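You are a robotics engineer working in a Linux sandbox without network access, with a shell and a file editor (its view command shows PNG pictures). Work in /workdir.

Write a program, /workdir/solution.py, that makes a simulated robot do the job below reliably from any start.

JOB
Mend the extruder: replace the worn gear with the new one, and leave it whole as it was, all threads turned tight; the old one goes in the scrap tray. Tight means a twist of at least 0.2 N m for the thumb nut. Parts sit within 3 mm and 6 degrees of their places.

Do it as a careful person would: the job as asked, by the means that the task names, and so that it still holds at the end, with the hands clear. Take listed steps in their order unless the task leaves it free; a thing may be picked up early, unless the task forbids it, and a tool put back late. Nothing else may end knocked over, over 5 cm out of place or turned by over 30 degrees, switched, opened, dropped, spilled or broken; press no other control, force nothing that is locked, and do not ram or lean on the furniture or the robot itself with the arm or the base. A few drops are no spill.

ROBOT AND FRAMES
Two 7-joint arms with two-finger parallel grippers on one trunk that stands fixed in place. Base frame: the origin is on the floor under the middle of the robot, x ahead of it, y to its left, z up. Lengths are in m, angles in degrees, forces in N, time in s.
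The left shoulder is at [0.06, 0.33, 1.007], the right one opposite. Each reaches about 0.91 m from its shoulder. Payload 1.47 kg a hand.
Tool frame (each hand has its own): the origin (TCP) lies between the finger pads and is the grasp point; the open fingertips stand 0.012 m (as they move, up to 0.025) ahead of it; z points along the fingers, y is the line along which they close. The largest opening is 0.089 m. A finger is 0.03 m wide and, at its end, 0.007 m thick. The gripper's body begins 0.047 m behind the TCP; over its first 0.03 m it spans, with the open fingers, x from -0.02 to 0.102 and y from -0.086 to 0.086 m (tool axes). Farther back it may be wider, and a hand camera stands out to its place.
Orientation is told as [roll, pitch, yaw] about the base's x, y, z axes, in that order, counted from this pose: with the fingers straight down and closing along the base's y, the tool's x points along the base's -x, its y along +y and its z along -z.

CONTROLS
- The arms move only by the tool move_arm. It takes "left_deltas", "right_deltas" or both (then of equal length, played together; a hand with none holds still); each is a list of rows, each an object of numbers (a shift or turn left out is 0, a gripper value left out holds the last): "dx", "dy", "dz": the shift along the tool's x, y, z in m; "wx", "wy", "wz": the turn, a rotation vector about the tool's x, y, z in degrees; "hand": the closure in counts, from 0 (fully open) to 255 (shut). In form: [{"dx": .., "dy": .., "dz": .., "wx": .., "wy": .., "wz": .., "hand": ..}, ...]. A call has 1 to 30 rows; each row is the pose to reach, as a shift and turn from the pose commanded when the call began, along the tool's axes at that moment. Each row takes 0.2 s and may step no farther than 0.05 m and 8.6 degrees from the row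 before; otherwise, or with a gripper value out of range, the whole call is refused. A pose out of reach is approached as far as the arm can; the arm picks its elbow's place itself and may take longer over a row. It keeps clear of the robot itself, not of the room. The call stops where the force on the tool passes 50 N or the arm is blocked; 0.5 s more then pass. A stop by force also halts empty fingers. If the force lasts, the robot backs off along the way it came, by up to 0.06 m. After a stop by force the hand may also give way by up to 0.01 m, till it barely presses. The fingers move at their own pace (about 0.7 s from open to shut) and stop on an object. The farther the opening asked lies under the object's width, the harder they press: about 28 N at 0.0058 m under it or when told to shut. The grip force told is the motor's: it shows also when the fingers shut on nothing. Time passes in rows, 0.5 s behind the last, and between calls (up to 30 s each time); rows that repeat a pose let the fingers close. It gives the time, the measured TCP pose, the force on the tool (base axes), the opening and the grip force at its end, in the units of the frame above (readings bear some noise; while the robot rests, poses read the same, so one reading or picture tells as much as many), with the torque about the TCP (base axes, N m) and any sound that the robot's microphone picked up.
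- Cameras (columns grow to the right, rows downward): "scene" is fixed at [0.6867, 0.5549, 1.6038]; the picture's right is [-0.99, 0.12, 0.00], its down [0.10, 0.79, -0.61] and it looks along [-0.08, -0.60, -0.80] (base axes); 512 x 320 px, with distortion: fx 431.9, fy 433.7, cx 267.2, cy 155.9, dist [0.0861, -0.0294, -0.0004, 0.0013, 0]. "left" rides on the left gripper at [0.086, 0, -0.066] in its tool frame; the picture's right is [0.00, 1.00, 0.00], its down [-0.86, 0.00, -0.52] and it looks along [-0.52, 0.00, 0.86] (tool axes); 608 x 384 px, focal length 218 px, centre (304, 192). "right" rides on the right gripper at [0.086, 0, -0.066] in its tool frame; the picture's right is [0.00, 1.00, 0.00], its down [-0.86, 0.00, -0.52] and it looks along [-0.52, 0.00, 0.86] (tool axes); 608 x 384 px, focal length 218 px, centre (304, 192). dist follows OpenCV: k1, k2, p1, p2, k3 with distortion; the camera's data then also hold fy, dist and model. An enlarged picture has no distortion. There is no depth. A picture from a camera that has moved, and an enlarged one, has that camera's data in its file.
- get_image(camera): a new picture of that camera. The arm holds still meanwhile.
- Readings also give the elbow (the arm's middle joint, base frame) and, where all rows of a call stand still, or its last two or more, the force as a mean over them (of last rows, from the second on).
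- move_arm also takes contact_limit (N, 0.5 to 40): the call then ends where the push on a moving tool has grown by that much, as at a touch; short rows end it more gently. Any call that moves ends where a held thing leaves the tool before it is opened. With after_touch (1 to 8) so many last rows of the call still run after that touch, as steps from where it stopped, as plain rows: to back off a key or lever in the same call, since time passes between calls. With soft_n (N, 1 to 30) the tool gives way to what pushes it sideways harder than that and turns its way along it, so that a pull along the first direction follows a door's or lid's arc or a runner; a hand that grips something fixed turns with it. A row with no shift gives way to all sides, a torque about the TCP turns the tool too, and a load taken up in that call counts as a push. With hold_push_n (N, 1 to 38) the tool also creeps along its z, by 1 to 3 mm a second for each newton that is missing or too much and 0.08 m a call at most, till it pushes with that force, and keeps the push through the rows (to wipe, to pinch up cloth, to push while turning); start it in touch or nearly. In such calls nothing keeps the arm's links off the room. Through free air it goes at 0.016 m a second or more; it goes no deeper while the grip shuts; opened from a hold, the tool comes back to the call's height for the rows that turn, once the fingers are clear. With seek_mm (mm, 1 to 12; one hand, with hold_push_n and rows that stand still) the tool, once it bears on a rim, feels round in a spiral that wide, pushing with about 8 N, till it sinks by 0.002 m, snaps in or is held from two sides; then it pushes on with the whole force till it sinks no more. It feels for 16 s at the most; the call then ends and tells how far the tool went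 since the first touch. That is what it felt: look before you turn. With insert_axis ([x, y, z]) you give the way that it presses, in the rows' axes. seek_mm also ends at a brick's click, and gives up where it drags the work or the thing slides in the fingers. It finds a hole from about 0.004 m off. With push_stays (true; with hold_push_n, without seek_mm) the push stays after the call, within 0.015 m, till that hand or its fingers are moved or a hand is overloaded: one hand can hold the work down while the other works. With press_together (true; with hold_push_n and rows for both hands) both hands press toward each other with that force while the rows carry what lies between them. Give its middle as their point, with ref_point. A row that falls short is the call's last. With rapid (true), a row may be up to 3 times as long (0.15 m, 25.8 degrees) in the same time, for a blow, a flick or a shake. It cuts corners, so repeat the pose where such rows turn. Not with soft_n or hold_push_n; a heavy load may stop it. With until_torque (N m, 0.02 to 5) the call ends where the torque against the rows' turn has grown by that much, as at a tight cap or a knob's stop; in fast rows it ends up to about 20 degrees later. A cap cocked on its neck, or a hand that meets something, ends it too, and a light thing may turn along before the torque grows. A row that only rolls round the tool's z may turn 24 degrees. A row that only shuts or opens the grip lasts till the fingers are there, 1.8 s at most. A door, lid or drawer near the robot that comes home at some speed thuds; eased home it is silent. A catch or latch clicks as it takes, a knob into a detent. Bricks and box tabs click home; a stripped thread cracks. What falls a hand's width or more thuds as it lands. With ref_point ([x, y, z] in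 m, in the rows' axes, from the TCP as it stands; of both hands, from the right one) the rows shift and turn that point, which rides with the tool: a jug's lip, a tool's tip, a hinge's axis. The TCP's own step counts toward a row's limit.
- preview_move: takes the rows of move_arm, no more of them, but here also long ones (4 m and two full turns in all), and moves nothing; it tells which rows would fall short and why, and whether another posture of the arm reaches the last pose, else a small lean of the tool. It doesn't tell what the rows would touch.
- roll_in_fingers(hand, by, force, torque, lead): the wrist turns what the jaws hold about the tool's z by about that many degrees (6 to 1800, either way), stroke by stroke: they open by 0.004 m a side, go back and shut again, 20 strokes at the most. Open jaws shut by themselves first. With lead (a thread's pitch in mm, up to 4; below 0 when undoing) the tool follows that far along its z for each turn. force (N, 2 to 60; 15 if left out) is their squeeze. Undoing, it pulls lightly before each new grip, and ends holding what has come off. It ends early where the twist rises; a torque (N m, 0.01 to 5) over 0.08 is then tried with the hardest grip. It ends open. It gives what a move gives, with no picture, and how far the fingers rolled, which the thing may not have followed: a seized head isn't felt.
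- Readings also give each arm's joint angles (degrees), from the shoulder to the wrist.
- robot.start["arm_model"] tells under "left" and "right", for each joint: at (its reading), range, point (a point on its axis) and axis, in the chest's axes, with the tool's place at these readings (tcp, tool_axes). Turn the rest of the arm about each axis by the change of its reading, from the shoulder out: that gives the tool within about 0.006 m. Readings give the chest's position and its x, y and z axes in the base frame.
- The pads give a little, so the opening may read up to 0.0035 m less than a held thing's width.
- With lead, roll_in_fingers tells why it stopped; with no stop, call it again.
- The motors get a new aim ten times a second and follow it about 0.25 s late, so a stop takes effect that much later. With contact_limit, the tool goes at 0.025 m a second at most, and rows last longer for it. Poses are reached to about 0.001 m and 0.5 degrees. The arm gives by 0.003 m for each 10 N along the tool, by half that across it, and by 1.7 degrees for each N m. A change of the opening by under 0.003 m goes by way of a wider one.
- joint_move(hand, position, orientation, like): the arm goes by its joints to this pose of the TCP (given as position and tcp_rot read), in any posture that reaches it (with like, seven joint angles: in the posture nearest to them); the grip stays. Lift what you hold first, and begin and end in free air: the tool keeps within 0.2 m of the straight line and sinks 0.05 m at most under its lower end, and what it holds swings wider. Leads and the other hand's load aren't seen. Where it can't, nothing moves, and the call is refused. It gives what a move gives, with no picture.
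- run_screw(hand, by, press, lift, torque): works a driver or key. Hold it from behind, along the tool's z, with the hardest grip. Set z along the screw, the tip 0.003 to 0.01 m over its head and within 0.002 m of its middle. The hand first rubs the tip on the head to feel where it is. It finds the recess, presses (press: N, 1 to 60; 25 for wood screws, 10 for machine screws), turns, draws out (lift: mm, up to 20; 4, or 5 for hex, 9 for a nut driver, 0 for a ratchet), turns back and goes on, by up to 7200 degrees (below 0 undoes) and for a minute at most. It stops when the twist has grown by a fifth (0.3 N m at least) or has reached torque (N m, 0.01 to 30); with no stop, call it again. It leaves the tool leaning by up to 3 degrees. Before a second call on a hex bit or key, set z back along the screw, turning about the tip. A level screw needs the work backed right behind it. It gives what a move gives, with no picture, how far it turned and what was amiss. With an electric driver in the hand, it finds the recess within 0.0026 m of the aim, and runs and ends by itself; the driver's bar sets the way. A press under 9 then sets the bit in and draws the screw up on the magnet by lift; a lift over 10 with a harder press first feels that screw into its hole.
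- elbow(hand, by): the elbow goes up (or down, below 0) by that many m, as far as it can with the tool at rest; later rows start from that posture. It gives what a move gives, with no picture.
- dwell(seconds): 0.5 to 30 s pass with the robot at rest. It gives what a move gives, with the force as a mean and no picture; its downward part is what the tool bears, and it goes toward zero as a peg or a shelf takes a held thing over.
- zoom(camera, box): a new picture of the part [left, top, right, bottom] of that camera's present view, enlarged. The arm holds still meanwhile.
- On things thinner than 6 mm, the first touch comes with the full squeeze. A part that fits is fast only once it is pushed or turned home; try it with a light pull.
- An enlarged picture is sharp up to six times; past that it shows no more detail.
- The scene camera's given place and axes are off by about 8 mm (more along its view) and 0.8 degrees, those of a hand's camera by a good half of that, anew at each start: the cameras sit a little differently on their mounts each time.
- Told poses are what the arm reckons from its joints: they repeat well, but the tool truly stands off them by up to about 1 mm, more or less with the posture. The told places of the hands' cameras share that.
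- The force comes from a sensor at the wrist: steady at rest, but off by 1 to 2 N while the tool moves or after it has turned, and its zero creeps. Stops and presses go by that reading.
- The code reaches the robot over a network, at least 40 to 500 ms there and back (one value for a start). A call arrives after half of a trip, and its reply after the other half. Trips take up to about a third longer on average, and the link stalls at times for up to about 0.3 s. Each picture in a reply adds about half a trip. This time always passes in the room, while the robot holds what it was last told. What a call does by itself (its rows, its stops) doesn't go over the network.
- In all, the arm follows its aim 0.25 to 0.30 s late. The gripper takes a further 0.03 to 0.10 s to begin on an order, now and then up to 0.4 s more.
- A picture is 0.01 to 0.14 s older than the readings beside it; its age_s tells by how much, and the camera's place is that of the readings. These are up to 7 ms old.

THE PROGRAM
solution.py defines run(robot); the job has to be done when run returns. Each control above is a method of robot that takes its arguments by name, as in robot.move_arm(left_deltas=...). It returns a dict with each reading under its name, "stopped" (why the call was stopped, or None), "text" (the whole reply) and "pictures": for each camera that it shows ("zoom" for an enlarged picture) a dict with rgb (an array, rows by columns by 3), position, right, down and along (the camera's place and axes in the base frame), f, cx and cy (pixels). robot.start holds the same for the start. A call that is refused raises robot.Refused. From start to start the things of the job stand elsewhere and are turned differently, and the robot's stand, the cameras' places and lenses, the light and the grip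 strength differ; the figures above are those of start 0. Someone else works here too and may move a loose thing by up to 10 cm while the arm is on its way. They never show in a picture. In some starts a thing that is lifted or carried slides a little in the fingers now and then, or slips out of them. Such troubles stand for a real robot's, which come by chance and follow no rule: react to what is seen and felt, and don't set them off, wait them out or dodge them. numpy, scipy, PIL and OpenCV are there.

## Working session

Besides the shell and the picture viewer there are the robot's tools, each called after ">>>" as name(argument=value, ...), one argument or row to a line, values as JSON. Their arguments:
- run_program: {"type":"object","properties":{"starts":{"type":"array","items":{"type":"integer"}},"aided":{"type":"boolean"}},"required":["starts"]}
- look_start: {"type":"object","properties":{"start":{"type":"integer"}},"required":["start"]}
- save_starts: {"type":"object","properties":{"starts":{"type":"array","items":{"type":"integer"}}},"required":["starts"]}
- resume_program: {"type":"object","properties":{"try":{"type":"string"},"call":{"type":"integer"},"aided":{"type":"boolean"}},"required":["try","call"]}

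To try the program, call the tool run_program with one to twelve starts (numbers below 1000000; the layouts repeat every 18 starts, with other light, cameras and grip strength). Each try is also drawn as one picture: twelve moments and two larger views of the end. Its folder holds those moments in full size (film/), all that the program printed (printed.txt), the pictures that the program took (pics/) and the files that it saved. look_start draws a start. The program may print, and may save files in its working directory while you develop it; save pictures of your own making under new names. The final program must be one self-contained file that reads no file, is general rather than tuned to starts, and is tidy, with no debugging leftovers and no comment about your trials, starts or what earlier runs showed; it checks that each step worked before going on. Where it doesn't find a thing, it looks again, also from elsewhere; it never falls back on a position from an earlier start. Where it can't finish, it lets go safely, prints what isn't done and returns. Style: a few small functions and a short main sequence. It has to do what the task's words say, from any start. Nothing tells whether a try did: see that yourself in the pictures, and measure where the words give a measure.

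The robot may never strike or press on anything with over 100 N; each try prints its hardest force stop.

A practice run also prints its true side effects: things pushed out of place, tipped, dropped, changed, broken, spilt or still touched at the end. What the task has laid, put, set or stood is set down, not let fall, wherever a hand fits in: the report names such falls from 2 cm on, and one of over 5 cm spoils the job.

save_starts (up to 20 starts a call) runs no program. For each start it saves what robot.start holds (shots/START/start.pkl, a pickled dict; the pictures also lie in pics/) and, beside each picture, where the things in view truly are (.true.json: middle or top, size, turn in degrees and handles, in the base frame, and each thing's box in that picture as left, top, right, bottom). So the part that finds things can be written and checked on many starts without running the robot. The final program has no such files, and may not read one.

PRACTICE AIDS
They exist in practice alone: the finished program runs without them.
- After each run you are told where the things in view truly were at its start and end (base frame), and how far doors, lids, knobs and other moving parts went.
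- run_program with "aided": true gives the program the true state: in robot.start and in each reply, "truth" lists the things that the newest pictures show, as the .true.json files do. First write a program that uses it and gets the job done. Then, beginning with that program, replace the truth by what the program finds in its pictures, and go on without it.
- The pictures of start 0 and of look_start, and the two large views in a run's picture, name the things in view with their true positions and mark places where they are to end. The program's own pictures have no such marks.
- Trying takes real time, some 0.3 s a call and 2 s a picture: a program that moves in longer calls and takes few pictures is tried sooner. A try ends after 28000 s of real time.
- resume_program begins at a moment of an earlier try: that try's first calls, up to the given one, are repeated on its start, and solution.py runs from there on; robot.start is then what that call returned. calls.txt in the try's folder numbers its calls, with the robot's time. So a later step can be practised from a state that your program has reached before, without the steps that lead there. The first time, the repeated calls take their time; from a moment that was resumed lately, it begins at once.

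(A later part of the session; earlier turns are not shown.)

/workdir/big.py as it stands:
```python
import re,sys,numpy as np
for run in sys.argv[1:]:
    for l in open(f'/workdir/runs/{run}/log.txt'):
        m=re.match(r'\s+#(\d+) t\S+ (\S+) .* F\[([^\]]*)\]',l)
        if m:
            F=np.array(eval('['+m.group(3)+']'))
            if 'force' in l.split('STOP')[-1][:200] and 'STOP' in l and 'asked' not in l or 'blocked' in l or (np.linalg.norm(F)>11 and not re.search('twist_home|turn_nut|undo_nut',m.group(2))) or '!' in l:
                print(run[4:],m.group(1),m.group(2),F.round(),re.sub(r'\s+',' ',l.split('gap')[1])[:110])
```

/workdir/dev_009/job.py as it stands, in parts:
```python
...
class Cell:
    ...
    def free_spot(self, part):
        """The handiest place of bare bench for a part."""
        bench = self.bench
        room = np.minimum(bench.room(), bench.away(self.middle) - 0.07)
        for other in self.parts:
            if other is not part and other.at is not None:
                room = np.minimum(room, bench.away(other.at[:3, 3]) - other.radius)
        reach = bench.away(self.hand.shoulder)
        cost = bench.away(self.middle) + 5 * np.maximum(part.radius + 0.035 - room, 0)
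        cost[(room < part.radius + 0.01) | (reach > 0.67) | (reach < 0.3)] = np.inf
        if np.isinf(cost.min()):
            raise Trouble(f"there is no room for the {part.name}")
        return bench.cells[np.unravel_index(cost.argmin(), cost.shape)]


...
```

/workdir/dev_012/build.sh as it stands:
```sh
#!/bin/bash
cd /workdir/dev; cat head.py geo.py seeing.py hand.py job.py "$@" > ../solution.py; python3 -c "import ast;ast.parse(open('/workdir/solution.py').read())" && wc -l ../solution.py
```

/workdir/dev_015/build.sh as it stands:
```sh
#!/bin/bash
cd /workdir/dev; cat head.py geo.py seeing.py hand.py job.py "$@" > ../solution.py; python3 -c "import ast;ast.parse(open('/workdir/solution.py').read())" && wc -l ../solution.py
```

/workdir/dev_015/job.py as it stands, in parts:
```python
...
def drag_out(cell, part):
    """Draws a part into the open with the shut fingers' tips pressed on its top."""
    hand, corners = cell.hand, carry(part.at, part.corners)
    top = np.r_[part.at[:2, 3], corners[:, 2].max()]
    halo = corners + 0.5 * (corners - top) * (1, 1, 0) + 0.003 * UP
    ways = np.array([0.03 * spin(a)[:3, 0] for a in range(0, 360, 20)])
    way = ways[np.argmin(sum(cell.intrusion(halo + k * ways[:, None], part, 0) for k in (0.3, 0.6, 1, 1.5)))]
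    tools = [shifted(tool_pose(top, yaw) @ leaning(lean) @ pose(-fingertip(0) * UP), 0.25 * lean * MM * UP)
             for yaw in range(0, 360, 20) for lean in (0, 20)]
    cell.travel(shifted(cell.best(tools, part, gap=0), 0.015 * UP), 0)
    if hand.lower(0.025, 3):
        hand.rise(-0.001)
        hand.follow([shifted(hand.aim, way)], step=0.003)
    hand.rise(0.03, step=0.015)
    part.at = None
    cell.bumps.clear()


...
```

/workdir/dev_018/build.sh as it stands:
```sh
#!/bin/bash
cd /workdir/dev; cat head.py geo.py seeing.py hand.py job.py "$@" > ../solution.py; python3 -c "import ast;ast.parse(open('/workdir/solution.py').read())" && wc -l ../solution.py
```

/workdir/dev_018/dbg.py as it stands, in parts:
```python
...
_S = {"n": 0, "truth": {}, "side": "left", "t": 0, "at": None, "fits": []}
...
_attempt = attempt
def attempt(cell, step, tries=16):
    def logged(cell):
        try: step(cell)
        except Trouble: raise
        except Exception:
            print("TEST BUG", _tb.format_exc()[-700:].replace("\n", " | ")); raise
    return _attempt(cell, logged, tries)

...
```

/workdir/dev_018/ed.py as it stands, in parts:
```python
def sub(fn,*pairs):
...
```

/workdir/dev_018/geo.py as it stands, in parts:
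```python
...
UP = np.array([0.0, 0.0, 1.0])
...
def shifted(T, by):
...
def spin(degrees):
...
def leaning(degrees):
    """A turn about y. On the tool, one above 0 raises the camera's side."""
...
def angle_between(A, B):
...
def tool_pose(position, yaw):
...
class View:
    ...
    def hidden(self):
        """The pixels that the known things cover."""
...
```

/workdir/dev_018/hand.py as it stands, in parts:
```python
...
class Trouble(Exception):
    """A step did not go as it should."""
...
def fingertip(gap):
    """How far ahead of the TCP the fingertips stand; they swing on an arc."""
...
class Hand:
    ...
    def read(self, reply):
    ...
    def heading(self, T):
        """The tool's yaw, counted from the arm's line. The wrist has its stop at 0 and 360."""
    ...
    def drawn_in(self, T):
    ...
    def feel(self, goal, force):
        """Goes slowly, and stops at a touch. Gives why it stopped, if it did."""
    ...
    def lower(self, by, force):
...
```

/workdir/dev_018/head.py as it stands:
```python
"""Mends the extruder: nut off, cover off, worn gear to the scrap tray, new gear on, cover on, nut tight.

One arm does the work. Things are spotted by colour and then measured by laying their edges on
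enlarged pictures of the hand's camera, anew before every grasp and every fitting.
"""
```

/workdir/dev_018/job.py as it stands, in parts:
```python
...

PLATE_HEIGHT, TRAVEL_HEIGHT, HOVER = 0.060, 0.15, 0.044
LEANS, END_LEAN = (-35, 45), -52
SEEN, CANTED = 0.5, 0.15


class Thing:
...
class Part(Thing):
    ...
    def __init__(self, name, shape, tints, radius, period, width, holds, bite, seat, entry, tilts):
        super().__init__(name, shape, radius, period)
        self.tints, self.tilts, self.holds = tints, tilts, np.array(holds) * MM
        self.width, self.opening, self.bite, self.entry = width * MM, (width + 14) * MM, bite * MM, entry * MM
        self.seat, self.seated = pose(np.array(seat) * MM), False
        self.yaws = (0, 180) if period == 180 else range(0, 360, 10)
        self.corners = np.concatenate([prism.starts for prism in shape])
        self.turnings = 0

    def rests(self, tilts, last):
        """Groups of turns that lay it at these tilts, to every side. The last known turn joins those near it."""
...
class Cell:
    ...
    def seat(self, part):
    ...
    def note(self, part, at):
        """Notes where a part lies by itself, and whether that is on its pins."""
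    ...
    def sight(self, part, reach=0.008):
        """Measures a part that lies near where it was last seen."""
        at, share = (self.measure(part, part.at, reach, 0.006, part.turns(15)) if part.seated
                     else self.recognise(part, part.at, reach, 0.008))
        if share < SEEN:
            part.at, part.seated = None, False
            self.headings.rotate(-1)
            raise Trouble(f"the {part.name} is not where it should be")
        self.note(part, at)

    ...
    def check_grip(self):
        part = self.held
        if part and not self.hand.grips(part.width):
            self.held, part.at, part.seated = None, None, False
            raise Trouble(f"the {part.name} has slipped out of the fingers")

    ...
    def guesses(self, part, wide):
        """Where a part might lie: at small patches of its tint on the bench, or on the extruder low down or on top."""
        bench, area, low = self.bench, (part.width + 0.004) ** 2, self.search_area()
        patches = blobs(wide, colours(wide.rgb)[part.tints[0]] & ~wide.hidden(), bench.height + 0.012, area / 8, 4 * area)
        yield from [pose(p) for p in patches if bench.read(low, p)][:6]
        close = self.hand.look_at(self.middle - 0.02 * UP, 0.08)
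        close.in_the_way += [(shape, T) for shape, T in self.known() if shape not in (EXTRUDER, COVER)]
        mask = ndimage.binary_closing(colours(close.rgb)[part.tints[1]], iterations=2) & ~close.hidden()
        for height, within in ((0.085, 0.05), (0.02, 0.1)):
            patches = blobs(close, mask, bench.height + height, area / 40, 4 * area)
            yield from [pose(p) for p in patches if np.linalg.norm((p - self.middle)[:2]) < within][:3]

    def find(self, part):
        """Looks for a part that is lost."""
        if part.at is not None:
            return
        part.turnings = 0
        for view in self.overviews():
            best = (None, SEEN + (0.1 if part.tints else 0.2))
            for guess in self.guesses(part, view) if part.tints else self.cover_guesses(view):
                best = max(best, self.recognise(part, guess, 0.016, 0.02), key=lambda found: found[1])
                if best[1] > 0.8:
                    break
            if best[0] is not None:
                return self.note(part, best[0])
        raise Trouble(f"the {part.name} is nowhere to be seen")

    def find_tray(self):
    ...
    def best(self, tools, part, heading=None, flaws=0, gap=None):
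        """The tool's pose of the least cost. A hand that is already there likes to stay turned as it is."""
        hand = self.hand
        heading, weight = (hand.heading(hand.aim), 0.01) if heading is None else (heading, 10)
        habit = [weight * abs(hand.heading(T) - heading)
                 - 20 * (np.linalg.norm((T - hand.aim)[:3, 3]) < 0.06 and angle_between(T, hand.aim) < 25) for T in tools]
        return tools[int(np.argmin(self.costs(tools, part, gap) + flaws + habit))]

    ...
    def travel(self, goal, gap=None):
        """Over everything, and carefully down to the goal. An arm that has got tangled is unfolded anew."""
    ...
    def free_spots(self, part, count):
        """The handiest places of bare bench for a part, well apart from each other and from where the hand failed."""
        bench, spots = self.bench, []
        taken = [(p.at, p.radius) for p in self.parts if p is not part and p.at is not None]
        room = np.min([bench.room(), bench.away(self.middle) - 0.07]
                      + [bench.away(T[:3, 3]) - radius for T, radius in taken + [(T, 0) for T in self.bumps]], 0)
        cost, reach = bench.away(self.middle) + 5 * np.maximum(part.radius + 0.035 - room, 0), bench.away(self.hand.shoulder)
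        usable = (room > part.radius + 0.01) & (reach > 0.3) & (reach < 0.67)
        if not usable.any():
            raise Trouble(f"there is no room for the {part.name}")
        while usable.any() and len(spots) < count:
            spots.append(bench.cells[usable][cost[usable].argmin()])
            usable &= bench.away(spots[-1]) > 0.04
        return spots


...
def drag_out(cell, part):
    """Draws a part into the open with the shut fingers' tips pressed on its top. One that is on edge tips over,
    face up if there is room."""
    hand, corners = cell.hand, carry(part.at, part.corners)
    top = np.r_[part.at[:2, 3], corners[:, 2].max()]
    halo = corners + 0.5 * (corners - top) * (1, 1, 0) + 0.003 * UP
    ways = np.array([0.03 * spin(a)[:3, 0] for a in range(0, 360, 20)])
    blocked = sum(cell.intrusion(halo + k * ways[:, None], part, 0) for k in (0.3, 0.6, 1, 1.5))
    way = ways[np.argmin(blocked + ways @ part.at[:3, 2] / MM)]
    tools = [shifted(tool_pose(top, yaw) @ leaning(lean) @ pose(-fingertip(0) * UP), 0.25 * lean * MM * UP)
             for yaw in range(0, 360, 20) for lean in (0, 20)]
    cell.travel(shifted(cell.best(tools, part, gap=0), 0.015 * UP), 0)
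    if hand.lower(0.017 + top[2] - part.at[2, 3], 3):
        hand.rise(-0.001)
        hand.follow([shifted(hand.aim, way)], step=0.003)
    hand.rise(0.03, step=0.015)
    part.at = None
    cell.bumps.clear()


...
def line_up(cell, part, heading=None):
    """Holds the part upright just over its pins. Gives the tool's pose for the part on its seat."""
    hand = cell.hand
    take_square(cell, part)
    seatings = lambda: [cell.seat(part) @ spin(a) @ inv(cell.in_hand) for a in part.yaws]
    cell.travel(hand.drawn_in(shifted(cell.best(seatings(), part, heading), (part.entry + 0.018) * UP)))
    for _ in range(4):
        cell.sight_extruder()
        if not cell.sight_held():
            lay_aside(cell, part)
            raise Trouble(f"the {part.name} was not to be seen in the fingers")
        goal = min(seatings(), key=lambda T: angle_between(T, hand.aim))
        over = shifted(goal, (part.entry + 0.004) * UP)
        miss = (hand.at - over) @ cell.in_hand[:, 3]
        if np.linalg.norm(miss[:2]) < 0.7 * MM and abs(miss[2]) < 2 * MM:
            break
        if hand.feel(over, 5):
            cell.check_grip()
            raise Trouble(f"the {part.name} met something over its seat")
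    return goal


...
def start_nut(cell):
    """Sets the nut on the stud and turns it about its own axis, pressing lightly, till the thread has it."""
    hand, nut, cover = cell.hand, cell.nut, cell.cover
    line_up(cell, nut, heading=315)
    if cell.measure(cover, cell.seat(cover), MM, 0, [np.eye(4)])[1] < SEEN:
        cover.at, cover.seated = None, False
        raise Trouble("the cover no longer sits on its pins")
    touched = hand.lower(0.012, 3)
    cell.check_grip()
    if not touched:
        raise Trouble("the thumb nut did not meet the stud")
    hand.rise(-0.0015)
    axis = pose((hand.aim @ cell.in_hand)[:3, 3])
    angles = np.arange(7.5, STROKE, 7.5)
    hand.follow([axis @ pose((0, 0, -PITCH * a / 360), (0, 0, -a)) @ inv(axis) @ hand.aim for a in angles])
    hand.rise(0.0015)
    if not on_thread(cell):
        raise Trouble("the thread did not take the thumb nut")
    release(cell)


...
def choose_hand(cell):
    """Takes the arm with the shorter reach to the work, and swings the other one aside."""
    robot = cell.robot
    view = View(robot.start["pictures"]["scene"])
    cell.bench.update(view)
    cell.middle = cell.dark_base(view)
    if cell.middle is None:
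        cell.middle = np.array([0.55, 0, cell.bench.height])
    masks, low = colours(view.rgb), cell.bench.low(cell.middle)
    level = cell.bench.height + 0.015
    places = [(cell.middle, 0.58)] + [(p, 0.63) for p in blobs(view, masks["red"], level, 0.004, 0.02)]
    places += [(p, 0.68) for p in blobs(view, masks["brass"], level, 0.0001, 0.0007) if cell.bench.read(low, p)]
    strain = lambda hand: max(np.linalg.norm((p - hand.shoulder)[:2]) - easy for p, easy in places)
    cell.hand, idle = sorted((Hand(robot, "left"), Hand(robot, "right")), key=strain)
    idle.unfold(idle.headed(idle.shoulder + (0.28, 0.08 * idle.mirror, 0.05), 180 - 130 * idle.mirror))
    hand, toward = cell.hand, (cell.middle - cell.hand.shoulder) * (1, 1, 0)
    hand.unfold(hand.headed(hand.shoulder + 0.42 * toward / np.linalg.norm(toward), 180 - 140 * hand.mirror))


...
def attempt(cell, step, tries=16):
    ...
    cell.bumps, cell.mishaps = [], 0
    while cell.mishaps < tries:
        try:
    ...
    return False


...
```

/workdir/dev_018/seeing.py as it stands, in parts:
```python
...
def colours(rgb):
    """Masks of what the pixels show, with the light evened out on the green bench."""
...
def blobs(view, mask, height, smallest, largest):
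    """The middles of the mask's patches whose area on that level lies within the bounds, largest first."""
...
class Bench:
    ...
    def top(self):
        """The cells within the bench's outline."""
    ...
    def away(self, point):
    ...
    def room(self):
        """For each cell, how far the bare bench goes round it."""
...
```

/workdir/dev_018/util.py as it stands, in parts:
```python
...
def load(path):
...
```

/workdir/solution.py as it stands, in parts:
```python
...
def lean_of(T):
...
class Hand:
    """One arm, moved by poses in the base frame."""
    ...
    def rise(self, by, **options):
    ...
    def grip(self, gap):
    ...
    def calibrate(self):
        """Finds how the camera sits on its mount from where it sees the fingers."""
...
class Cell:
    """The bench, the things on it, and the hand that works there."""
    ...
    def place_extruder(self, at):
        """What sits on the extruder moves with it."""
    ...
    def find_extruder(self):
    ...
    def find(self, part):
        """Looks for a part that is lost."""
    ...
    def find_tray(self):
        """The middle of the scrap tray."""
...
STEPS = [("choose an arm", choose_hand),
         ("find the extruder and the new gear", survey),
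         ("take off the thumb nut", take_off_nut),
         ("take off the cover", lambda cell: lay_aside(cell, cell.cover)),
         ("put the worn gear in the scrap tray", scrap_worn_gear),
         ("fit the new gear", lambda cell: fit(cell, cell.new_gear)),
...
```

View /tmp/a.png

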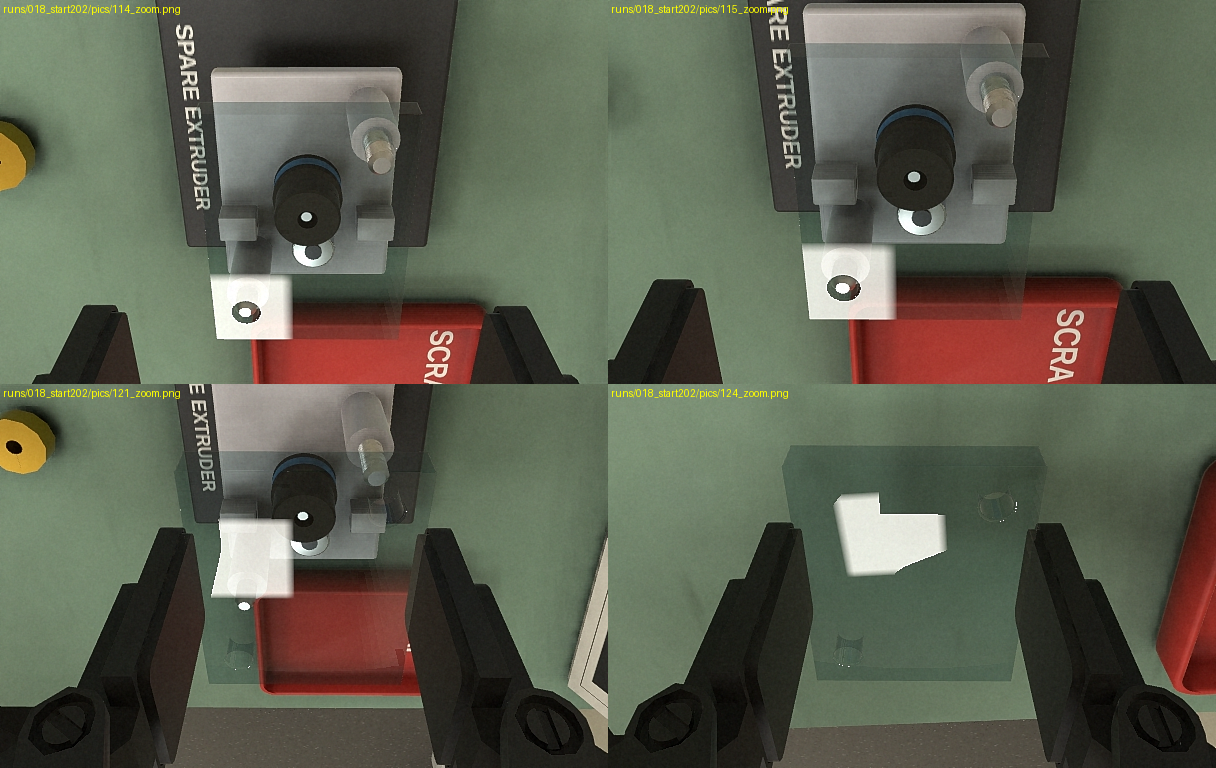

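```bash
cd /workdir/dev; cat ed.py; python3 - <<'E'
from ed import sub
sub('job.py',
('''        self.turnings = 0

    def rests(''','''        self.turnings, self.last = 0, np.eye(4)

    def lose(self):
        self.last, self.at, self.seated = self.at, None, False

    def rests('''),
('''            part.at, part.seated = None, False
            self.headings.rotate(-1)''','''            part.lose()
            self.headings.rotate(-1)'''),
('''            self.held, part.at, part.seated = None, None, False
''','''            self.held, part.at = None, self.hand.at @ self.in_hand
            part.lose()
'''),
('''        """Looks for a part that is lost."""''','''        """Looks for a part that is lost. Of two ways round that look alike, it takes the one nearer to the last."""'''),
('''                return self.note(part, best[0])''','''                return self.note(part, min(best[0], best[0] @ spin(180), key=lambda T: angle_between(T, part.last)))'''),
('''    part.at = None
    cell.bumps.clear()''','''    part.lose()
    cell.bumps.clear()'''),
('''        cover.at, cover.seated = None, False
''','''        cover.lose()
'''),
('''    """Holds the part upright just over its pins. Gives the tool's pose for the part on its seat."""''',
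 '''    """Holds the part upright just over its pins, the cover the same way round as it was if the wrist allows.
    Gives the tool's pose for the part on its seat."""'''),
('''    cell.travel(hand.drawn_in(shifted(cell.best(seatings(), part, heading), (part.entry + 0.018) * UP)))
''','''    goal = cell.best(seatings(), part, heading, flaws=(0, 100) if part is cell.cover else 0)
    cell.travel(hand.drawn_in(shifted(goal, (part.entry + 0.018) * UP)))
'''),
('''    if cell.middle is None:
        cell.middle = np.array([0.55, 0, cell.bench.height])
''','''    if cell.middle is None:
        cell.middle = np.r_[SEARCH_AHEAD, 0, cell.bench.height]
'''),
('''PLATE_HEIGHT, TRAVEL_HEIGHT, HOVER = 0.060, 0.15, 0.044''','''PLATE_HEIGHT, TRAVEL_HEIGHT, HOVER, SEARCH_AHEAD = 0.060, 0.15, 0.044, 0.55'''),
('''    """Takes the arm with the shorter reach to the work, and swings the other one aside."""''',
 '''    """Takes the arm with the shorter reach to the work, and swings the other one aside.
    If the scene camera does not show the extruder, the search for it begins straight ahead."""'''),
)
E
grep -n "at = None\|at, .*None" job.py; cd ..; ./lg.sh 017_start128 222 242 | cut -c1-150; sed -n 228,240p runs/017_start128/calls.txt
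```

```text
def sub(fn,*pairs):
    s=open('/workdir/dev/'+fn).read()
    for a,b in pairs:
        assert s.count(a)==1,(fn,a,s.count(a)); s=s.replace(a,b)
    open('/workdir/dev/'+fn,'w').write(s)
29:        self.at = None
51:        self.last, self.at, self.seated = self.at, None, False
151:                doubt, as_before = self.doubt(part, at, view), part.at is not None and at[:, 2] @ guess[:, 2] > 0.9
181:            self.held, part.at = None, self.hand.at @ self.in_hand
357:        taken = [(p.at, p.radius) for p in self.parts if p is not part and p.at is not None]
#222 extruder sight_extruder .86 at [607.5 59.1 798.8] yaw -134.8 lean .0 intool [.4 .1 66.8] true ([.607,.058,.788],-135.0,0)
#223 gear sight .82 at [607.5 59. 809. ] yaw 25.5 lean .0 intool [.5 -. 56.5] true ([.607,.058,.81],-110.0,0)
#224 travel<hoverp[607.6 58.9 889.5] r[0 0 26] gap31.5
#225 travel<hoverp[560.2 194.7 889.4] r[0 0 60] gap65.5
#226 travel<hover p[561 194 807] r[0 0 60] gap65.5
#227 cover sight .97 at [560.4 195.6 742.5] yaw -120.0 lean .5 intool [-.3 .7 63.3] true ([.56,.194,.744],-120.0,0)
#228 approach<take p[560 195 789] r[0 0 60] gap65.9
#229 approach<take p[560 195 764] r[0 0 60] gap65.5
#230 grip<close_onp[560.3 194.8 763.8] r[0 0 60] gap52.1
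#231 lift<lift p[560 195 781] r[0 0 60] F[0 0 -1] gap52.1
#232 cover sight_held .87 at [561. 195.9 760.2] yaw -120.0 lean .7 intool [-.3 . 20.2] true ([.56,.194,.762],-120.0,0)
TEST drop cover near [603.5 70.4 875. ]
#233 travel<line_upp[607.3 58.4 878.5] r[0 0 45] gap64.0
#234 grip<_dropping_playp[606.9 58. 878.2] r[0 0 45] gap0.0
TROUBLE the cover has slipped out of the fingers
#235 grip<back_offp[606.9 58. 878.2] r[0 0 45] gap12.0
#236 back_off<attem p[608 58 922] r[0 0 45] gap12.0
#237 travel<overviewsp[607.5 58.5 922.2] r[0 0 45] gap12.0
#238 travel<overviewsp[606.6 58.5 988.8] r[0 0 13] gap88.8
#240 cover find .68 at [530.4 126.6 728.9] yaw -159.5 lean 93.4 intool [58.2 85.1 259.3] true ([.532,.117,.766],-166.0,90)
#241 cover find .41 at [879.8 -23.8 719.2] yaw 65.3 lean 31.7 intool [-246.1 -143.1 270. ] true ([.532,.117,.766],-166.0,90)
#242 cover find .59 at [601.7 54.2 832.5] yaw -134.2 lean 15.4 intool [6. -2.7 156.2] true ([.532,.117,.766],-166.0,90)
228 411.3 s move_arm
229 413.7 s move_arm
230 415.1 s move_arm
231 417.1 s move_arm
232 417.2 s zoom
233 424.1 s move_arm
234 425.5 s move_arm
235 426.7 s move_arm
236 429.1 s move_arm
237 429.9 s move_arm
238 432.3 s move_arm
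239 432.4 s get_image
240 434.6 s zoom
```

```bash
cd /workdir/dev; cat > x4.py <<'E'


# ================================================================ resume harness (development only)
def _resumed(robot):
    robot.start = dict(robot.start)
    robot.start["pictures"] = robot.get_image(camera=_SIDE)["pictures"]
    robot.start["arm_model"] = {"left": {"point": [[0.06, 0.33, 0]]}, "right": {"point": [[0.06, -0.33, 0]]}}
    robot.start["chest position"] = [0, 0, 1.007]
    cell = Cell(robot); cell.hand = Hand(robot, _SIDE); cell.middle = np.array(_MIDDLE)
    cell.hand.rise(0.12); cell.hand.grip(0.04); print("TEST calibrated", cell.hand.calibrate())
    cell.new_gear.seated = True
    cell.find_extruder(); cell.bench.height = 0.74
    cell.place_extruder(shifted(cell.extruder.at, (0.7995 - cell.extruder.at[2, 3]) * UP))
    cell.find_tray(); cell.find(cell.nut)
    cell.cover.last = cell.seat(cell.cover)
    for name, step in STEPS[6:]:
        print("TEST step", name, attempt(cell, step, 10))
    attempt(cell, withdraw)
_run = _resumed
_SIDE, _MIDDLE = "left", (0.607, 0.058, 0.8)

_note = Cell.note
def _logged_note(self, part, at):
    if part.at is None: print("TEST found", part.name, at[:3, 3] * 1000, f"tilt {lean_of(at):.0f}", _S["truth"].get({"cover": "gear cover"}.get(part.name, part.name)))
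    _note(self, part, at)
Cell.note = _logged_note
E
python3 - <<'E'
import pickle
s=pickle.load(open('/workdir/shots/0/start.pkl','rb'))
print(s['arm_model']['left']['point'][0], s['chest position'])
E
./build.sh dbg.py x4.py
```

```text
[0.06, 0.33, 0.0] [-0.0, 0.0001, 1.0071]
1550 ../solution.py
```

>>> resume_program(
  try="017_start128",
  call=235,
  aided=true,
)

```text
start 128: the program ran to its end; ended at 7611 s after 1024 calls; force stops 0; side effects: none; picture: runs/019_start128/film.png
truly, at the start (base frame, m): new gear middle [0.709, -0.049, 0.75], turned -84.0 degrees; gear cover middle [0.607, 0.058, 0.826], turned -135.0 degrees; thumb nut middle [0.636, 0.063, 0.837], turned -135.0 degrees; worn gear middle [0.607, 0.058, 0.81], turned -135.0 degrees; scrap tray top [0.532, -0.059, 0.744], turned -135.0 degrees; scrap tray middle [0.532, -0.059, 0.749], turned -135.0 degrees; extruder middle [0.607, 0.058, 0.788], turned -135.0 degrees; extruder leaflet middle [0.82, -0.147, 0.873], turned -136.0 degrees
truly, at the end (base frame, m): new gear middle [0.607, 0.058, 0.81], turned -110.0 degrees; gear cover middle [0.487, 0.078, 0.766], turned -166.0 degrees; thumb nut middle [0.488, 0.062, 0.747], turned -143.0 degrees; worn gear middle [0.534, -0.058, 0.754], turned -139.0 degrees; scrap tray top [0.532, -0.059, 0.744], turned -135.0 degrees; extruder middle [0.607, 0.058, 0.788], turned -135.0 degrees; scrap tray middle [0.532, -0.059, 0.749], turned -135.0 degrees; spares tray middle [0.723, 0.132, 0.745], turned -135.0 degrees; extruder leaflet middle [0.82, -0.147, 0.873], turned -136.0 degrees; folded blue t-shirt middle [0.787, 0.345, 0.771], turned -134.0 degrees; folded blue t-shirt middle [0.796, 0.342, 0.75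], turned -136.0 degrees
Mishap: the fingers did not close on the cover.
Mishap: the fingers did not close on the cover.
TEST step screw the thumb nut on tight False
END t 7611.2 calls 1024
```

```bash
cd /workdir; python3 ov.py 019_start128 | cut -c1-150 | head -40; grep -n "drag_out" runs/019_start128/log.txt | head -14 | cut -c1-220
```

```text
== 019_start128
4 calibrated True
20 found thumb nut [488.2 71.8 747.1] tilt 1 ([.488,.071,.747],-139.0,0)
24 found cover [532.6 117.7 766. ] tilt 90 ([.532,.117,.766],-166.0,90)
35 found cover [510. 97.5 766.1] tilt 90 ([.509,.096,.766],-166.0,90)
47 cover looks different each time  gear([.509,.096,.766],-166.0,90)
107 cover is nowhere to be seen  gear([.487,.078,.766],-166.0,90)
   x9
531 step fit the cover False
582 cover is nowhere to be seen  gear([.487,.078,.766],-166.0,90)
   x8
1006 found cover [601.8 54.4 833. ] tilt 29 ([.487,.078,.766],-166.0,90)
1013 fingers did not close on cover  gear([.487,.078,.766],-166.0,90)
   x2
1022 step screw the thumb nut on tight False
36:  #25 t467 travel<drag_out<approach<take n1 h  p[607.4  58.4 991.4] r[0.3, 0.2, 103.6] F[0.1, -0.1, -0.7] Mz0.0 gap88.8
37:  #26 t469 travel<drag_out<approach<take n5 h255  p[531.4 117.3 891.1] r[0.3, 0.0, 99.9] F[0.0, -0.5, -0.1] Mz0.0 gap0.0
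38:  #27 t472 feel<travel<drag_out<approach n12 h {'contact_limit': 8} p[532.3 117.  832.1] r[0.4, -0.1, 99.9] F[0.2, 0.2, -0.3] Mz0.01 gap0.0
39:  #28 t474 feel<lower<drag_out<approach n15 h {'contact_limit': 3} p[532.6 117.6 816.3] r[0.3, -0.1, 100.0] F[0.3, 0.4, 0.8] Mz0.0 gap0.0 STOP stopped in row 8 (left hand): the force on the tool changed by as much as 
40:  #29 t475 rise<drag_out<approach n1 h  p[532.7 116.5 816.6] r[0.3, -0.1, 99.9] F[0.0, 0.6, 2.7] Mz0.01 gap0.0
41:  #30 t478 drag_out<approach<take<take_square n10 h  p[508.9  97.1 816. ] r[0.3, -0.1, 99.9] F[0.1, 0.0, 2.9] Mz-0.01 gap0.0
42:  #31 t479 rise<drag_out<approach n3 h  p[508.8  98.1 845.1] r[0.3, 0.0, 99.9] F[0.0, -0.4, 0.3] Mz0.0 gap0.0
123:  #50 t565 travel<drag_out<approach<take n1 h  p[492.  104.9 890.3] r[-0.1, 10.1, 155.2] F[0.0, -0.1, 0.2] Mz0.01 gap77.9
124:  #51 t566 travel<drag_out<approach<take n3 h255  p[509.4  96.8 890.6] r[0.0, 0.1, 160.1] F[-0.2, -0.2, 0.0] Mz0.01 gap0.0
125:  #52 t570 feel<travel<drag_out<approach n12 h {'contact_limit': 8} p[509.6  96.7 832.4] r[0.0, 0.2, 160.1] F[0.3, 0.1, 0.3] Mz0.0 gap0.0
126:  #53 t572 feel<lower<drag_out<approach n15 h {'contact_limit': 3} p[509.4  95.9 816.2] r[0.1, 0.2, 160.1] F[0.0, -0.1, 0.8] Mz0.0 gap0.0 STOP stopped in row 8 (left hand): the force on the tool changed by as much as
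127:  #54 t572 rise<drag_out<approach n1 h  p[509.4  95.9 816.2] r[0.1, 0.2, 160.1] F[-0.7, 0.0, 2.6] Mz-0.01 gap0.0
128:  #55 t575 drag_out<approach<take<take_square n10 h  p[486.7  77.7 816.3] r[0.1, 0.2, 160.1] F[0.7, 0.3, 2.8] Mz-0.02 gap0.0
129:  #56 t576 rise<drag_out<approach n3 h  p[486.3  76.8 845.6] r[0.1, 0.3, 160.0] F[0.0, -0.4, 0.0] Mz0.0 gap0.0
```

```bash
cd /workdir/dev; python3 - <<'E'
from ed import sub
sub('job.py',
('''    """Draws a part into the open with the shut fingers' tips pressed on its top. One that is on edge tips over,
    face up if there is room."""''','''    """Draws a part into the open with the shut fingers' tips pressed on its top.
    A cover that stands on edge is pushed over from the side, face up if there is room."""'''),
('''    tools = [shifted(tool_pose(top, yaw) @ leaning(lean)''','''    on_edge = part is cell.cover and abs(part.at[2, 2]) < 0.2
    top -= 0.75 * way * on_edge
    tools = [shifted(tool_pose(top, yaw) @ leaning(lean)'''),
('''    if hand.lower(0.017 + top[2] - part.at[2, 3], 3):
''','''    if hand.lower(0.027 if on_edge else 0.017 + top[2] - part.at[2, 3], 3) or on_edge:
'''),
('''        raise Trouble(f"the {part.name} is nowhere to be seen")
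''','''        self.mishaps += FRUITLESS_SEARCH
        raise Trouble(f"the {part.name} is nowhere to be seen")
'''),
('''SEEN, CANTED = 0.5, 0.15
''','''SEEN, CANTED = 0.5, 0.15
PATIENCE, FRUITLESS_SEARCH = 16, 3
'''),
('''def attempt(cell, step, tries=16):
    """Gives whether the step was done. After a mishap it begins anew from how things then stand."""''',
'''def attempt(cell, step, patience=PATIENCE):
    """Gives whether the step was done. After a mishap it begins anew from how things then stand,
    till the patience is used up."""'''),
('''    while cell.mishaps < tries:''','''    while cell.mishaps < patience:'''),
)
sub('x4.py',('''        print("TEST step", name, attempt(cell, step, 10))
''','''        ok = attempt(cell, step, 4); print("TEST step", name, ok)
        if not ok: break
        break
'''))
E
./build.sh dbg.py x4.py; sed -n '/^def drag_out/,/^def approach/p' job.py
```

```text
1557 ../solution.py
def drag_out(cell, part):
    """Draws a part into the open with the shut fingers' tips pressed on its top.
    A cover that stands on edge is pushed over from the side, face up if there is room."""
    hand, corners = cell.hand, carry(part.at, part.corners)
    top = np.r_[part.at[:2, 3], corners[:, 2].max()]
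    halo = corners + 0.5 * (corners - top) * (1, 1, 0) + 0.003 * UP
    ways = np.array([0.03 * spin(a)[:3, 0] for a in range(0, 360, 20)])
    blocked = sum(cell.intrusion(halo + k * ways[:, None], part, 0) for k in (0.3, 0.6, 1, 1.5))
    way = ways[np.argmin(blocked + ways @ part.at[:3, 2] / MM)]
    on_edge = part is cell.cover and abs(part.at[2, 2]) < 0.2
    top -= 0.75 * way * on_edge
    tools = [shifted(tool_pose(top, yaw) @ leaning(lean) @ pose(-fingertip(0) * UP), 0.25 * lean * MM * UP)
             for yaw in range(0, 360, 20) for lean in (0, 20)]
    cell.travel(shifted(cell.best(tools, part, gap=0), 0.015 * UP), 0)
    if hand.lower(0.027 if on_edge else 0.017 + top[2] - part.at[2, 3], 3) or on_edge:
        hand.rise(-0.001)
        hand.follow([shifted(hand.aim, way)], step=0.003)
    hand.rise(0.03, step=0.015)
    part.lose()
    cell.bumps.clear()


def approach(cell, part, heading=None):
```

>>> resume_program(
  try="017_start128",
  call=235,
  aided=true,
)

```text
start 128: the program ran to its end; ended at 933 s after 110 calls; force stops 0; side effects: none; picture: runs/020_start128/film.png
truly, at the start (base frame, m): new gear middle [0.709, -0.049, 0.75], turned -84.0 degrees; gear cover middle [0.607, 0.058, 0.826], turned -135.0 degrees; thumb nut middle [0.636, 0.063, 0.837], turned -135.0 degrees; worn gear middle [0.607, 0.058, 0.81], turned -135.0 degrees; scrap tray top [0.532, -0.059, 0.744], turned -135.0 degrees; scrap tray middle [0.532, -0.059, 0.749], turned -135.0 degrees; extruder middle [0.607, 0.058, 0.788], turned -135.0 degrees; extruder leaflet middle [0.82, -0.147, 0.873], turned -136.0 degrees
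truly, at the end (base frame, m): new gear middle [0.607, 0.058, 0.81], turned -110.0 degrees; gear cover middle [0.487, 0.08, 0.766], turned -166.0 degrees; thumb nut middle [0.487, 0.063, 0.747], turned -143.0 degrees; worn gear middle [0.534, -0.058, 0.754], turned -139.0 degrees; scrap tray top [0.532, -0.059, 0.744], turned -135.0 degrees; extruder middle [0.607, 0.058, 0.788], turned -135.0 degrees; scrap tray middle [0.532, -0.059, 0.749], turned -135.0 degrees; spares tray middle [0.723, 0.132, 0.745], turned -135.0 degrees; extruder leaflet middle [0.82, -0.147, 0.873], turned -136.0 degrees; folded blue t-shirt middle [0.787, 0.345, 0.771], turned -134.0 degrees; folded blue t-shirt middle [0.796, 0.342, 0.75], turned -136.0 degrees
Mishap: the cover looks different each time.
Mishap: the cover is nowhere to be seen.
TEST step fit the cover False
END t 932.9 calls 110
```

```bash
cd /workdir; ./lg.sh 020_start128 24 62 | cut -c1-175
```

```text
#24 cover find .88 at [532.3 118. 765.3] yaw -3.0 lean 89.9 intool [-76. 60. 224.3] true ([.532,.117,.766],-166.0,90)
TEST found cover [532.6 117.6 766. ] tilt 90 ([.532,.117,.766],-166.0,90)
#25 travel<drag_outp[608.6 58.7 990.7] r[0 0 104] F[0 0 -1] gap88.8
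#26 travel<drag_outp[548.3 131.5 891.2] r[0 0 100] gap0.0
#27 travel<drag_out p[549 132 833] r[0 0 100] gap0.0
#28 lower<drag_out p[549 132 816] r[0 0 100] gap0.0 STOP row 9 : touch
#29 rise<drag_outp[549.4 131.6 816.3] r[0 0 100] F[-1 0 2] gap0.0
#30 drag_out<approachp[525.8 112.3 816.2] r[0 0 100] F[1 1 3] gap0.0
#31 rise<drag_outp[525.5 112.1 845.4] r[0 0 100] gap0.0
#32 travel<overviewsp[525.2 113.1 890.7] r[0 0 100] gap0.0
#33 travel<overviewsp[607.3 59. 991.9] r[0 0 104] gap88.8
#35 cover find .68 at [503.8 104.6 752.9] yaw 57.5 lean 88.8 intool [-69.1 91.2 236.6] true ([.51,.098,.766],-166.0,90)
#36 cover find .87 at [509.9 100.1 764.4] yaw 2.8 lean 89.7 intool [-63.3 86.3 225.2] true ([.51,.098,.766],-166.0,90)
TEST found cover [510.6 99.4 766.1] tilt 90 ([.51,.098,.766],-166.0,90)
#37 travel<hoverp[606.8 59.9 991.3] r[0 0 104] gap88.8
#38 travel<hoverp[510.6 98.6 891. ] r[0 0 -177] gap65.9
#39 travel<hover p[510 98 830] r[0 0 -177] gap65.9
#40 cover sight .88 at [510.5 99.2 764.8] yaw -50.2 lean 90.1 intool [-1.6 -.7 64.3] true ([.51,.098,.766],-166.0,90)
#41 travel<hoverp[509.7 98.5 892. ] r[0 0 -177] gap65.9
#42 travel<hoverp[510. 98.1 890.6] r[0 0 130] gap65.9
#43 travel<hover p[510 98 830] r[0 0 130] gap65.9
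#44 cover sight .85 at [510.3 99.2 764.6] yaw -130.6 lean 89.9 intool [-1. .1 64.8] true ([.51,.098,.766],-166.0,90)
#45 travel<hoverp[510.5 97.5 892.1] r[0 0 130] gap65.9
#46 travel<hoverp[546.3 139.2 892.2] r[-1 45 48] gap65.9
#47 travel<hover p[546 139 812] r[0 45 49] gap65.9
#48 cover sight .92 at [510.3 99.3 765. ] yaw 151.4 lean 89.7 intool [4.8 .7 71. ] true ([.51,.098,.766],-166.0,90)
TROUBLE the cover looks different each time
#49 grip<back_offp[545.6 139. 812.3] r[0 45 49] gap77.9
#50 back_off<attempt p[566 163 843] r[0 45 49] gap77.9
#51 travel<drag_outp[565.6 162.5 890.7] r[0 45 49] gap77.9
#52 travel<drag_outp[527.6 113.7 890.7] r[0 0 40] gap0.0
#53 travel<drag_out p[527 114 833] r[0 0 40] gap0.0
#54 lower<drag_out p[528 113 816] r[0 0 40] gap0.0 STOP row 8 : touch
#55 rise<drag_outp[527.6 113.1 816.1] r[0 0 40] F[0 0 2] gap0.0
#56 drag_out<approachp[504.6 94.5 816.2] r[0 0 40] F[1 0 3] gap0.0
#57 rise<drag_outp[504. 93.8 845.1] r[0 0 40] gap0.0
#58 travel<overviewsp[503.5 94. 890.6] r[0 0 40] gap0.0
#59 travel<overviewsp[607. 58.5 991.3] r[0 0 104] gap88.8
#61 cover find .55 at [475.3 91.6 741.1] yaw 56.0 lean 86.3 intool [-62.7 121.5 248.7] true ([.487,.08,.766],-166.0,90)
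#62 cover find .50 at [483.9 78.8 745.1] yaw 14.1 lean 88.6 intool [-48.3 116.2 244.8] true ([.487,.08,.766],-166.0,90)
```

```bash
cd /workdir/dev; python3 - <<'E'
from ed import sub
sub('job.py',
('''    """Draws a part into the open with the shut fingers' tips pressed on its top.
    A cover that stands on edge is pushed over from the side, face up if there is room."""''',
'''    """Draws a part into the open with the shut fingers' tips pressed on its top."""'''),
('''    on_edge = part is cell.cover and abs(part.at[2, 2]) < 0.2
    top -= 0.75 * way * on_edge
''',''),
('''    if hand.lower(0.027 if on_edge else 0.017 + top[2] - part.at[2, 3], 3) or on_edge:
''','''    if hand.lower(0.017 + top[2] - part.at[2, 3], 3):
'''),
('''def approach(cell, part, heading=None):
    """Brings the open fingers down round a part. One that they have twice failed to get round is moved first,
    and so is the cover if it stands on a long edge."""
    cell.find(part)
    if part is cell.cover and abs(part.at[2, 1]) > 0.6:
        drag_out(cell, part)
''','''def tip_over(cell, part):
    """Pushes over a plate that stands on its edge, face up if there is room."""
    hand, middle, face = cell.hand, part.at[:3, 3], part.at[:3, 2] * (1, 1, 0)
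    way = max(-face, face, key=lambda side: min(cell.bench.read(cell.bench.room(), middle + 0.035 * side), 0.025))
    beside = middle - 0.025 * way + (0.014 + fingertip(0)) * UP
    cell.travel(cell.best([tool_pose(beside, yaw) for yaw in range(0, 360, 20)], part, gap=0), 0)
    hand.feel(shifted(hand.aim, 0.035 * way), 5)
    hand.rise(0.03, step=0.015)
    part.lose()


def approach(cell, part, heading=None):
    """Brings the open fingers down round a part. One that they have twice failed to get round is moved first,
    and so is the cover if it stands or leans on a long edge."""
    cell.find(part)
    if part is cell.cover and abs(part.at[2, 1]) > 0.6:
        (tip_over if abs(part.at[2, 1]) > 0.97 else drag_out)(cell, part)
'''))
E
./build.sh dbg.py x4.py
```

```text
1565 ../solution.py
```

>>> resume_program(
  try="017_start128",
  call=235,
  aided=true,
)

```text
start 128: the program ran to its end; ended at 672 s after 116 calls; force stops 0; side effects: none; picture: runs/021_start128/film.png
truly, at the start (base frame, m): new gear middle [0.709, -0.049, 0.75], turned -84.0 degrees; gear cover middle [0.607, 0.058, 0.826], turned -135.0 degrees; thumb nut middle [0.636, 0.063, 0.837], turned -135.0 degrees; worn gear middle [0.607, 0.058, 0.81], turned -135.0 degrees; scrap tray top [0.532, -0.059, 0.744], turned -135.0 degrees; scrap tray middle [0.532, -0.059, 0.749], turned -135.0 degrees; extruder middle [0.607, 0.058, 0.788], turned -135.0 degrees; extruder leaflet middle [0.82, -0.147, 0.873], turned -136.0 degrees
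truly, at the end (base frame, m): new gear middle [0.607, 0.058, 0.81], turned -110.0 degrees; gear cover middle [0.607, 0.057, 0.826], turned -135.0 degrees; thumb nut middle [0.488, 0.071, 0.747], turned -139.0 degrees; worn gear middle [0.534, -0.058, 0.754], turned -139.0 degrees; scrap tray top [0.532, -0.059, 0.744], turned -135.0 degrees; extruder middle [0.607, 0.058, 0.788], turned -135.0 degrees; scrap tray middle [0.532, -0.059, 0.749], turned -135.0 degrees; spares tray middle [0.723, 0.132, 0.745], turned -135.0 degrees; extruder leaflet middle [0.82, -0.147, 0.873], turned -136.0 degrees; folded blue t-shirt middle [0.787, 0.344, 0.771], turned -134.0 degrees
Mishap: the cover is not where it should be.
TEST found cover [601.  287.9 744. ] tilt 0 ([0.601, 0.288, 0.744], 79.0, 0)
TEST step fit the cover True
END t 671.8 calls 116
```

```bash
cd /workdir; python3 ov.py 021_start128 | cut -c1-150; python3 big.py 021_start128 | head; grep -n "tip_over" runs/021_start128/log.txt | cut -c1-170; ./dev/build.sh; diff dev_018/job.py dev/job.py; awk 'length>120' solution.py | wc -l; grep -n "#" solution.py
```

```text
== 021_start128
4 calibrated True
20 found thumb nut [488.5 71.8 747.1] tilt 1 ([.488,.071,.747],-139.0,0)
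24 found cover [533. 117.6 766. ] tilt 90 ([.532,.117,.766],-166.0,90)
33 found cover [525.3 145.1 744. ] tilt 180 ([.525,.144,.744],-166.0,180)
77 cover is not where it should be  gear([.595,.204,.744],77.0,0)
83 found cover [595.5 204.1 744. ] tilt 0 ([.595,.204,.744],77.0,0)
87 cover is not where it should be  gear([.601,.288,.744],79.0,0)
93 found cover [601. 287.9 744. ] tilt 0 ([.601,.288,.744],79.0,0)
114 step fit the cover True
36:  #25 t465 travel<tip_over<approach<take n1 h  p[607.5  58.5 990.8] r[0.1, 0.1, 103.7] F[0.2, 0.0, -0.5] Mz0.0 gap88.8
37:  #26 t468 travel<tip_over<approach<take n5 h255  p[537.5  93.1 891.3] r[0.1, -0.2, 100.0] F[0.2, -0.2, -0.5] Mz0.01 gap0.0
38:  #27 t472 feel<travel<tip_over<approach n18 h {'contact_limit': 8} p[537.4  92.5 805.9] r[0.1, -0.2, 100.0] F[-0.2, 0.1, 0.2] Mz0.0 gap0.0
39:  #28 t475 feel<tip_over<approach<take n12 h {'contact_limit': 5} p[529.5 126.8 806.1] r[0.1, -0.2, 100.0] F[0.0, 0.0, 0.0] Mz-0.01 gap0.0
40:  #29 t476 rise<tip_over<approach n3 h  p[528.7 126.7 835.8] r[0.1, -0.1, 99.9] F[-0.1, 0.1, -0.4] Mz-0.01 gap0.0
1445 ../solution.py
19c19
< PLATE_HEIGHT, TRAVEL_HEIGHT, HOVER = 0.060, 0.15, 0.044
---
> PLATE_HEIGHT, TRAVEL_HEIGHT, HOVER, SEARCH_AHEAD = 0.060, 0.15, 0.044, 0.55
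21a22
> PATIENCE, FRUITLESS_SEARCH = 16, 3
48c49,52
<         self.turnings = 0
---
>         self.turnings, self.last = 0, np.eye(4)
> 
>     def lose(self):
>         self.last, self.at, self.seated = self.at, None, False
163c167
<             part.at, part.seated = None, False
---
>             part.lose()
178c182,183
<             self.held, part.at, part.seated = None, None, False
---
>             self.held, part.at = None, self.hand.at @ self.in_hand
>             part.lose()
264c269
<         """Looks for a part that is lost."""
---
>         """Looks for a part that is lost. Of two ways round that look alike, it takes the one nearer to the last."""
275c280,281
<                 return self.note(part, best[0])
---
>                 return self.note(part, min(best[0], best[0] @ spin(180), key=lambda T: angle_between(T, part.last)))
>         self.mishaps += FRUITLESS_SEARCH
435,436c441
<     """Draws a part into the open with the shut fingers' tips pressed on its top. One that is on edge tips over,
<     face up if there is room."""
---
>     """Draws a part into the open with the shut fingers' tips pressed on its top."""
450c455
<     part.at = None
---
>     part.lose()
453a459,469
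> def tip_over(cell, part):
>     """Pushes over a plate that stands on its edge, face up if there is room."""
>     hand, middle, face = cell.hand, part.at[:3, 3], part.at[:3, 2] * (1, 1, 0)
>     way = max(-face, face, key=lambda side: min(cell.bench.read(cell.bench.room(), middle + 0.035 * side), 0.025))
>     beside = middle - 0.025 * way + (0.014 + fingertip(0)) * UP
>     cell.travel(cell.best([tool_pose(beside, yaw) for yaw in range(0, 360, 20)], part, gap=0), 0)
>     hand.feel(shifted(hand.aim, 0.035 * way), 5)
>     hand.rise(0.03, step=0.015)
>     part.lose()
> 
> 
456c472
<     and so is the cover if it stands on a long edge."""
---
>     and so is the cover if it stands or leans on a long edge."""
459c475
<         drag_out(cell, part)
---
>         (tip_over if abs(part.at[2, 1]) > 0.97 else drag_out)(cell, part)
582c598,599
<     """Holds the part upright just over its pins. Gives the tool's pose for the part on its seat."""
---
>     """Holds the part upright just over its pins, the cover the same way round as it was if the wrist allows.
>     Gives the tool's pose for the part on its seat."""
586c603,604
<     cell.travel(hand.drawn_in(shifted(cell.best(seatings(), part, heading), (part.entry + 0.018) * UP)))
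---
>     goal = cell.best(seatings(), part, heading, flaws=(0, 100) if part is cell.cover else 0)
>     cell.travel(hand.drawn_in(shifted(goal, (part.entry + 0.018) * UP)))
682c700
<         cover.at, cover.seated = None, False
---
>         cover.lose()
727c745,746
<     """Takes the arm with the shorter reach to the work, and swings the other one aside."""
---
>     """Takes the arm with the shorter reach to the work, and swings the other one aside.
>     If the scene camera does not show the extruder, the search for it begins straight ahead."""
733c752
<         cell.middle = np.array([0.55, 0, cell.bench.height])
---
>         cell.middle = np.r_[SEARCH_AHEAD, 0, cell.bench.height]
808,809c827,829
< def attempt(cell, step, tries=16):
<     """Gives whether the step was done. After a mishap it begins anew from how things then stand."""
---
> def attempt(cell, step, patience=PATIENCE):
>     """Gives whether the step was done. After a mishap it begins anew from how things then stand,
>     till the patience is used up."""
811c831
<     while cell.mishaps < tries:
---
>     while cell.mishaps < patience:
3
17:# ---------------------------------------------------------------- poses (4 x 4 matrices)
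81:# ---------------------------------------------------------------- shapes, given in mm
133:# ---------------------------------------------------------------- pictures
285:# ---------------------------------------------------------------- the bench as a map
388:# ---------------------------------------------------------------- a hand
580:# ---------------------------------------------------------------- the things
645:# ---------------------------------------------------------------- seeing them
779:    # ------------------------------------------------------------ searching
869:    # ------------------------------------------------------------ choosing ways
949:# ---------------------------------------------------------------- handling parts
1218:# ---------------------------------------------------------------- the thumb nut
1319:# ---------------------------------------------------------------- the job
```

```bash
cd /workdir/dev; awk 'length>120{print FILENAME": "$0}' head.py geo.py seeing.py hand.py job.py; python3 - <<'E'
from ed import sub
sub('job.py',
('flaws=(0, 100) if part is cell.cover else 0)','flaws=(0, 75) if part is cell.cover else 0)'),
('''        patches = blobs(wide, colours(wide.rgb)[part.tints[0]] & ~wide.hidden(), bench.height + 0.012, area / 8, 4 * area)
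''','''        mask = colours(wide.rgb)[part.tints[0]] & ~wide.hidden()
        patches = blobs(wide, mask, bench.height + 0.012, area / 8, 4 * area)
'''),
('''        habit = [weight * abs(hand.heading(T) - heading)
                 - 20 * (np.linalg.norm((T - hand.aim)[:3, 3]) < 0.06 and angle_between(T, hand.aim) < 25) for T in tools]
''','''        there = lambda T: np.linalg.norm((T - hand.aim)[:3, 3]) < 0.06 and angle_between(T, hand.aim) < 25
        habit = [weight * abs(hand.heading(T) - heading) - 20 * there(T) for T in tools]
'''),
('''        cost, reach = bench.away(self.middle) + 5 * np.maximum(part.radius + 0.035 - room, 0), bench.away(self.hand.shoulder)
''','''        cost = bench.away(self.middle) + 5 * np.maximum(part.radius + 0.035 - room, 0)
        reach = bench.away(self.hand.shoulder)
'''),
('''PATIENCE, FRUITLESS_SEARCH = 16, 3
''','''PATIENCE, FRUITLESS_SEARCH = 16, 3  # mishaps allowed in a step, and how many more a fruitless search counts for
'''),
)
E
./build.sh; cd ..; awk 'length>120' solution.py | wc -l; python3 -c "import importlib.util as u; s=u.spec_from_file_location('s','solution.py'); m=u.module_from_spec(s); s.loader.exec_module(m); print(m.run)"; cp -r dev dev_022
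```

```text
job.py:         patches = blobs(wide, colours(wide.rgb)[part.tints[0]] & ~wide.hidden(), bench.height + 0.012, area / 8, 4 * area)
job.py:                  - 20 * (np.linalg.norm((T - hand.aim)[:3, 3]) < 0.06 and angle_between(T, hand.aim) < 25) for T in tools]
job.py:         cost, reach = bench.away(self.middle) + 5 * np.maximum(part.radius + 0.035 - room, 0), bench.away(self.hand.shoulder)
1447 ../solution.py
0
<function run at 0x7fabc49fd580>
```

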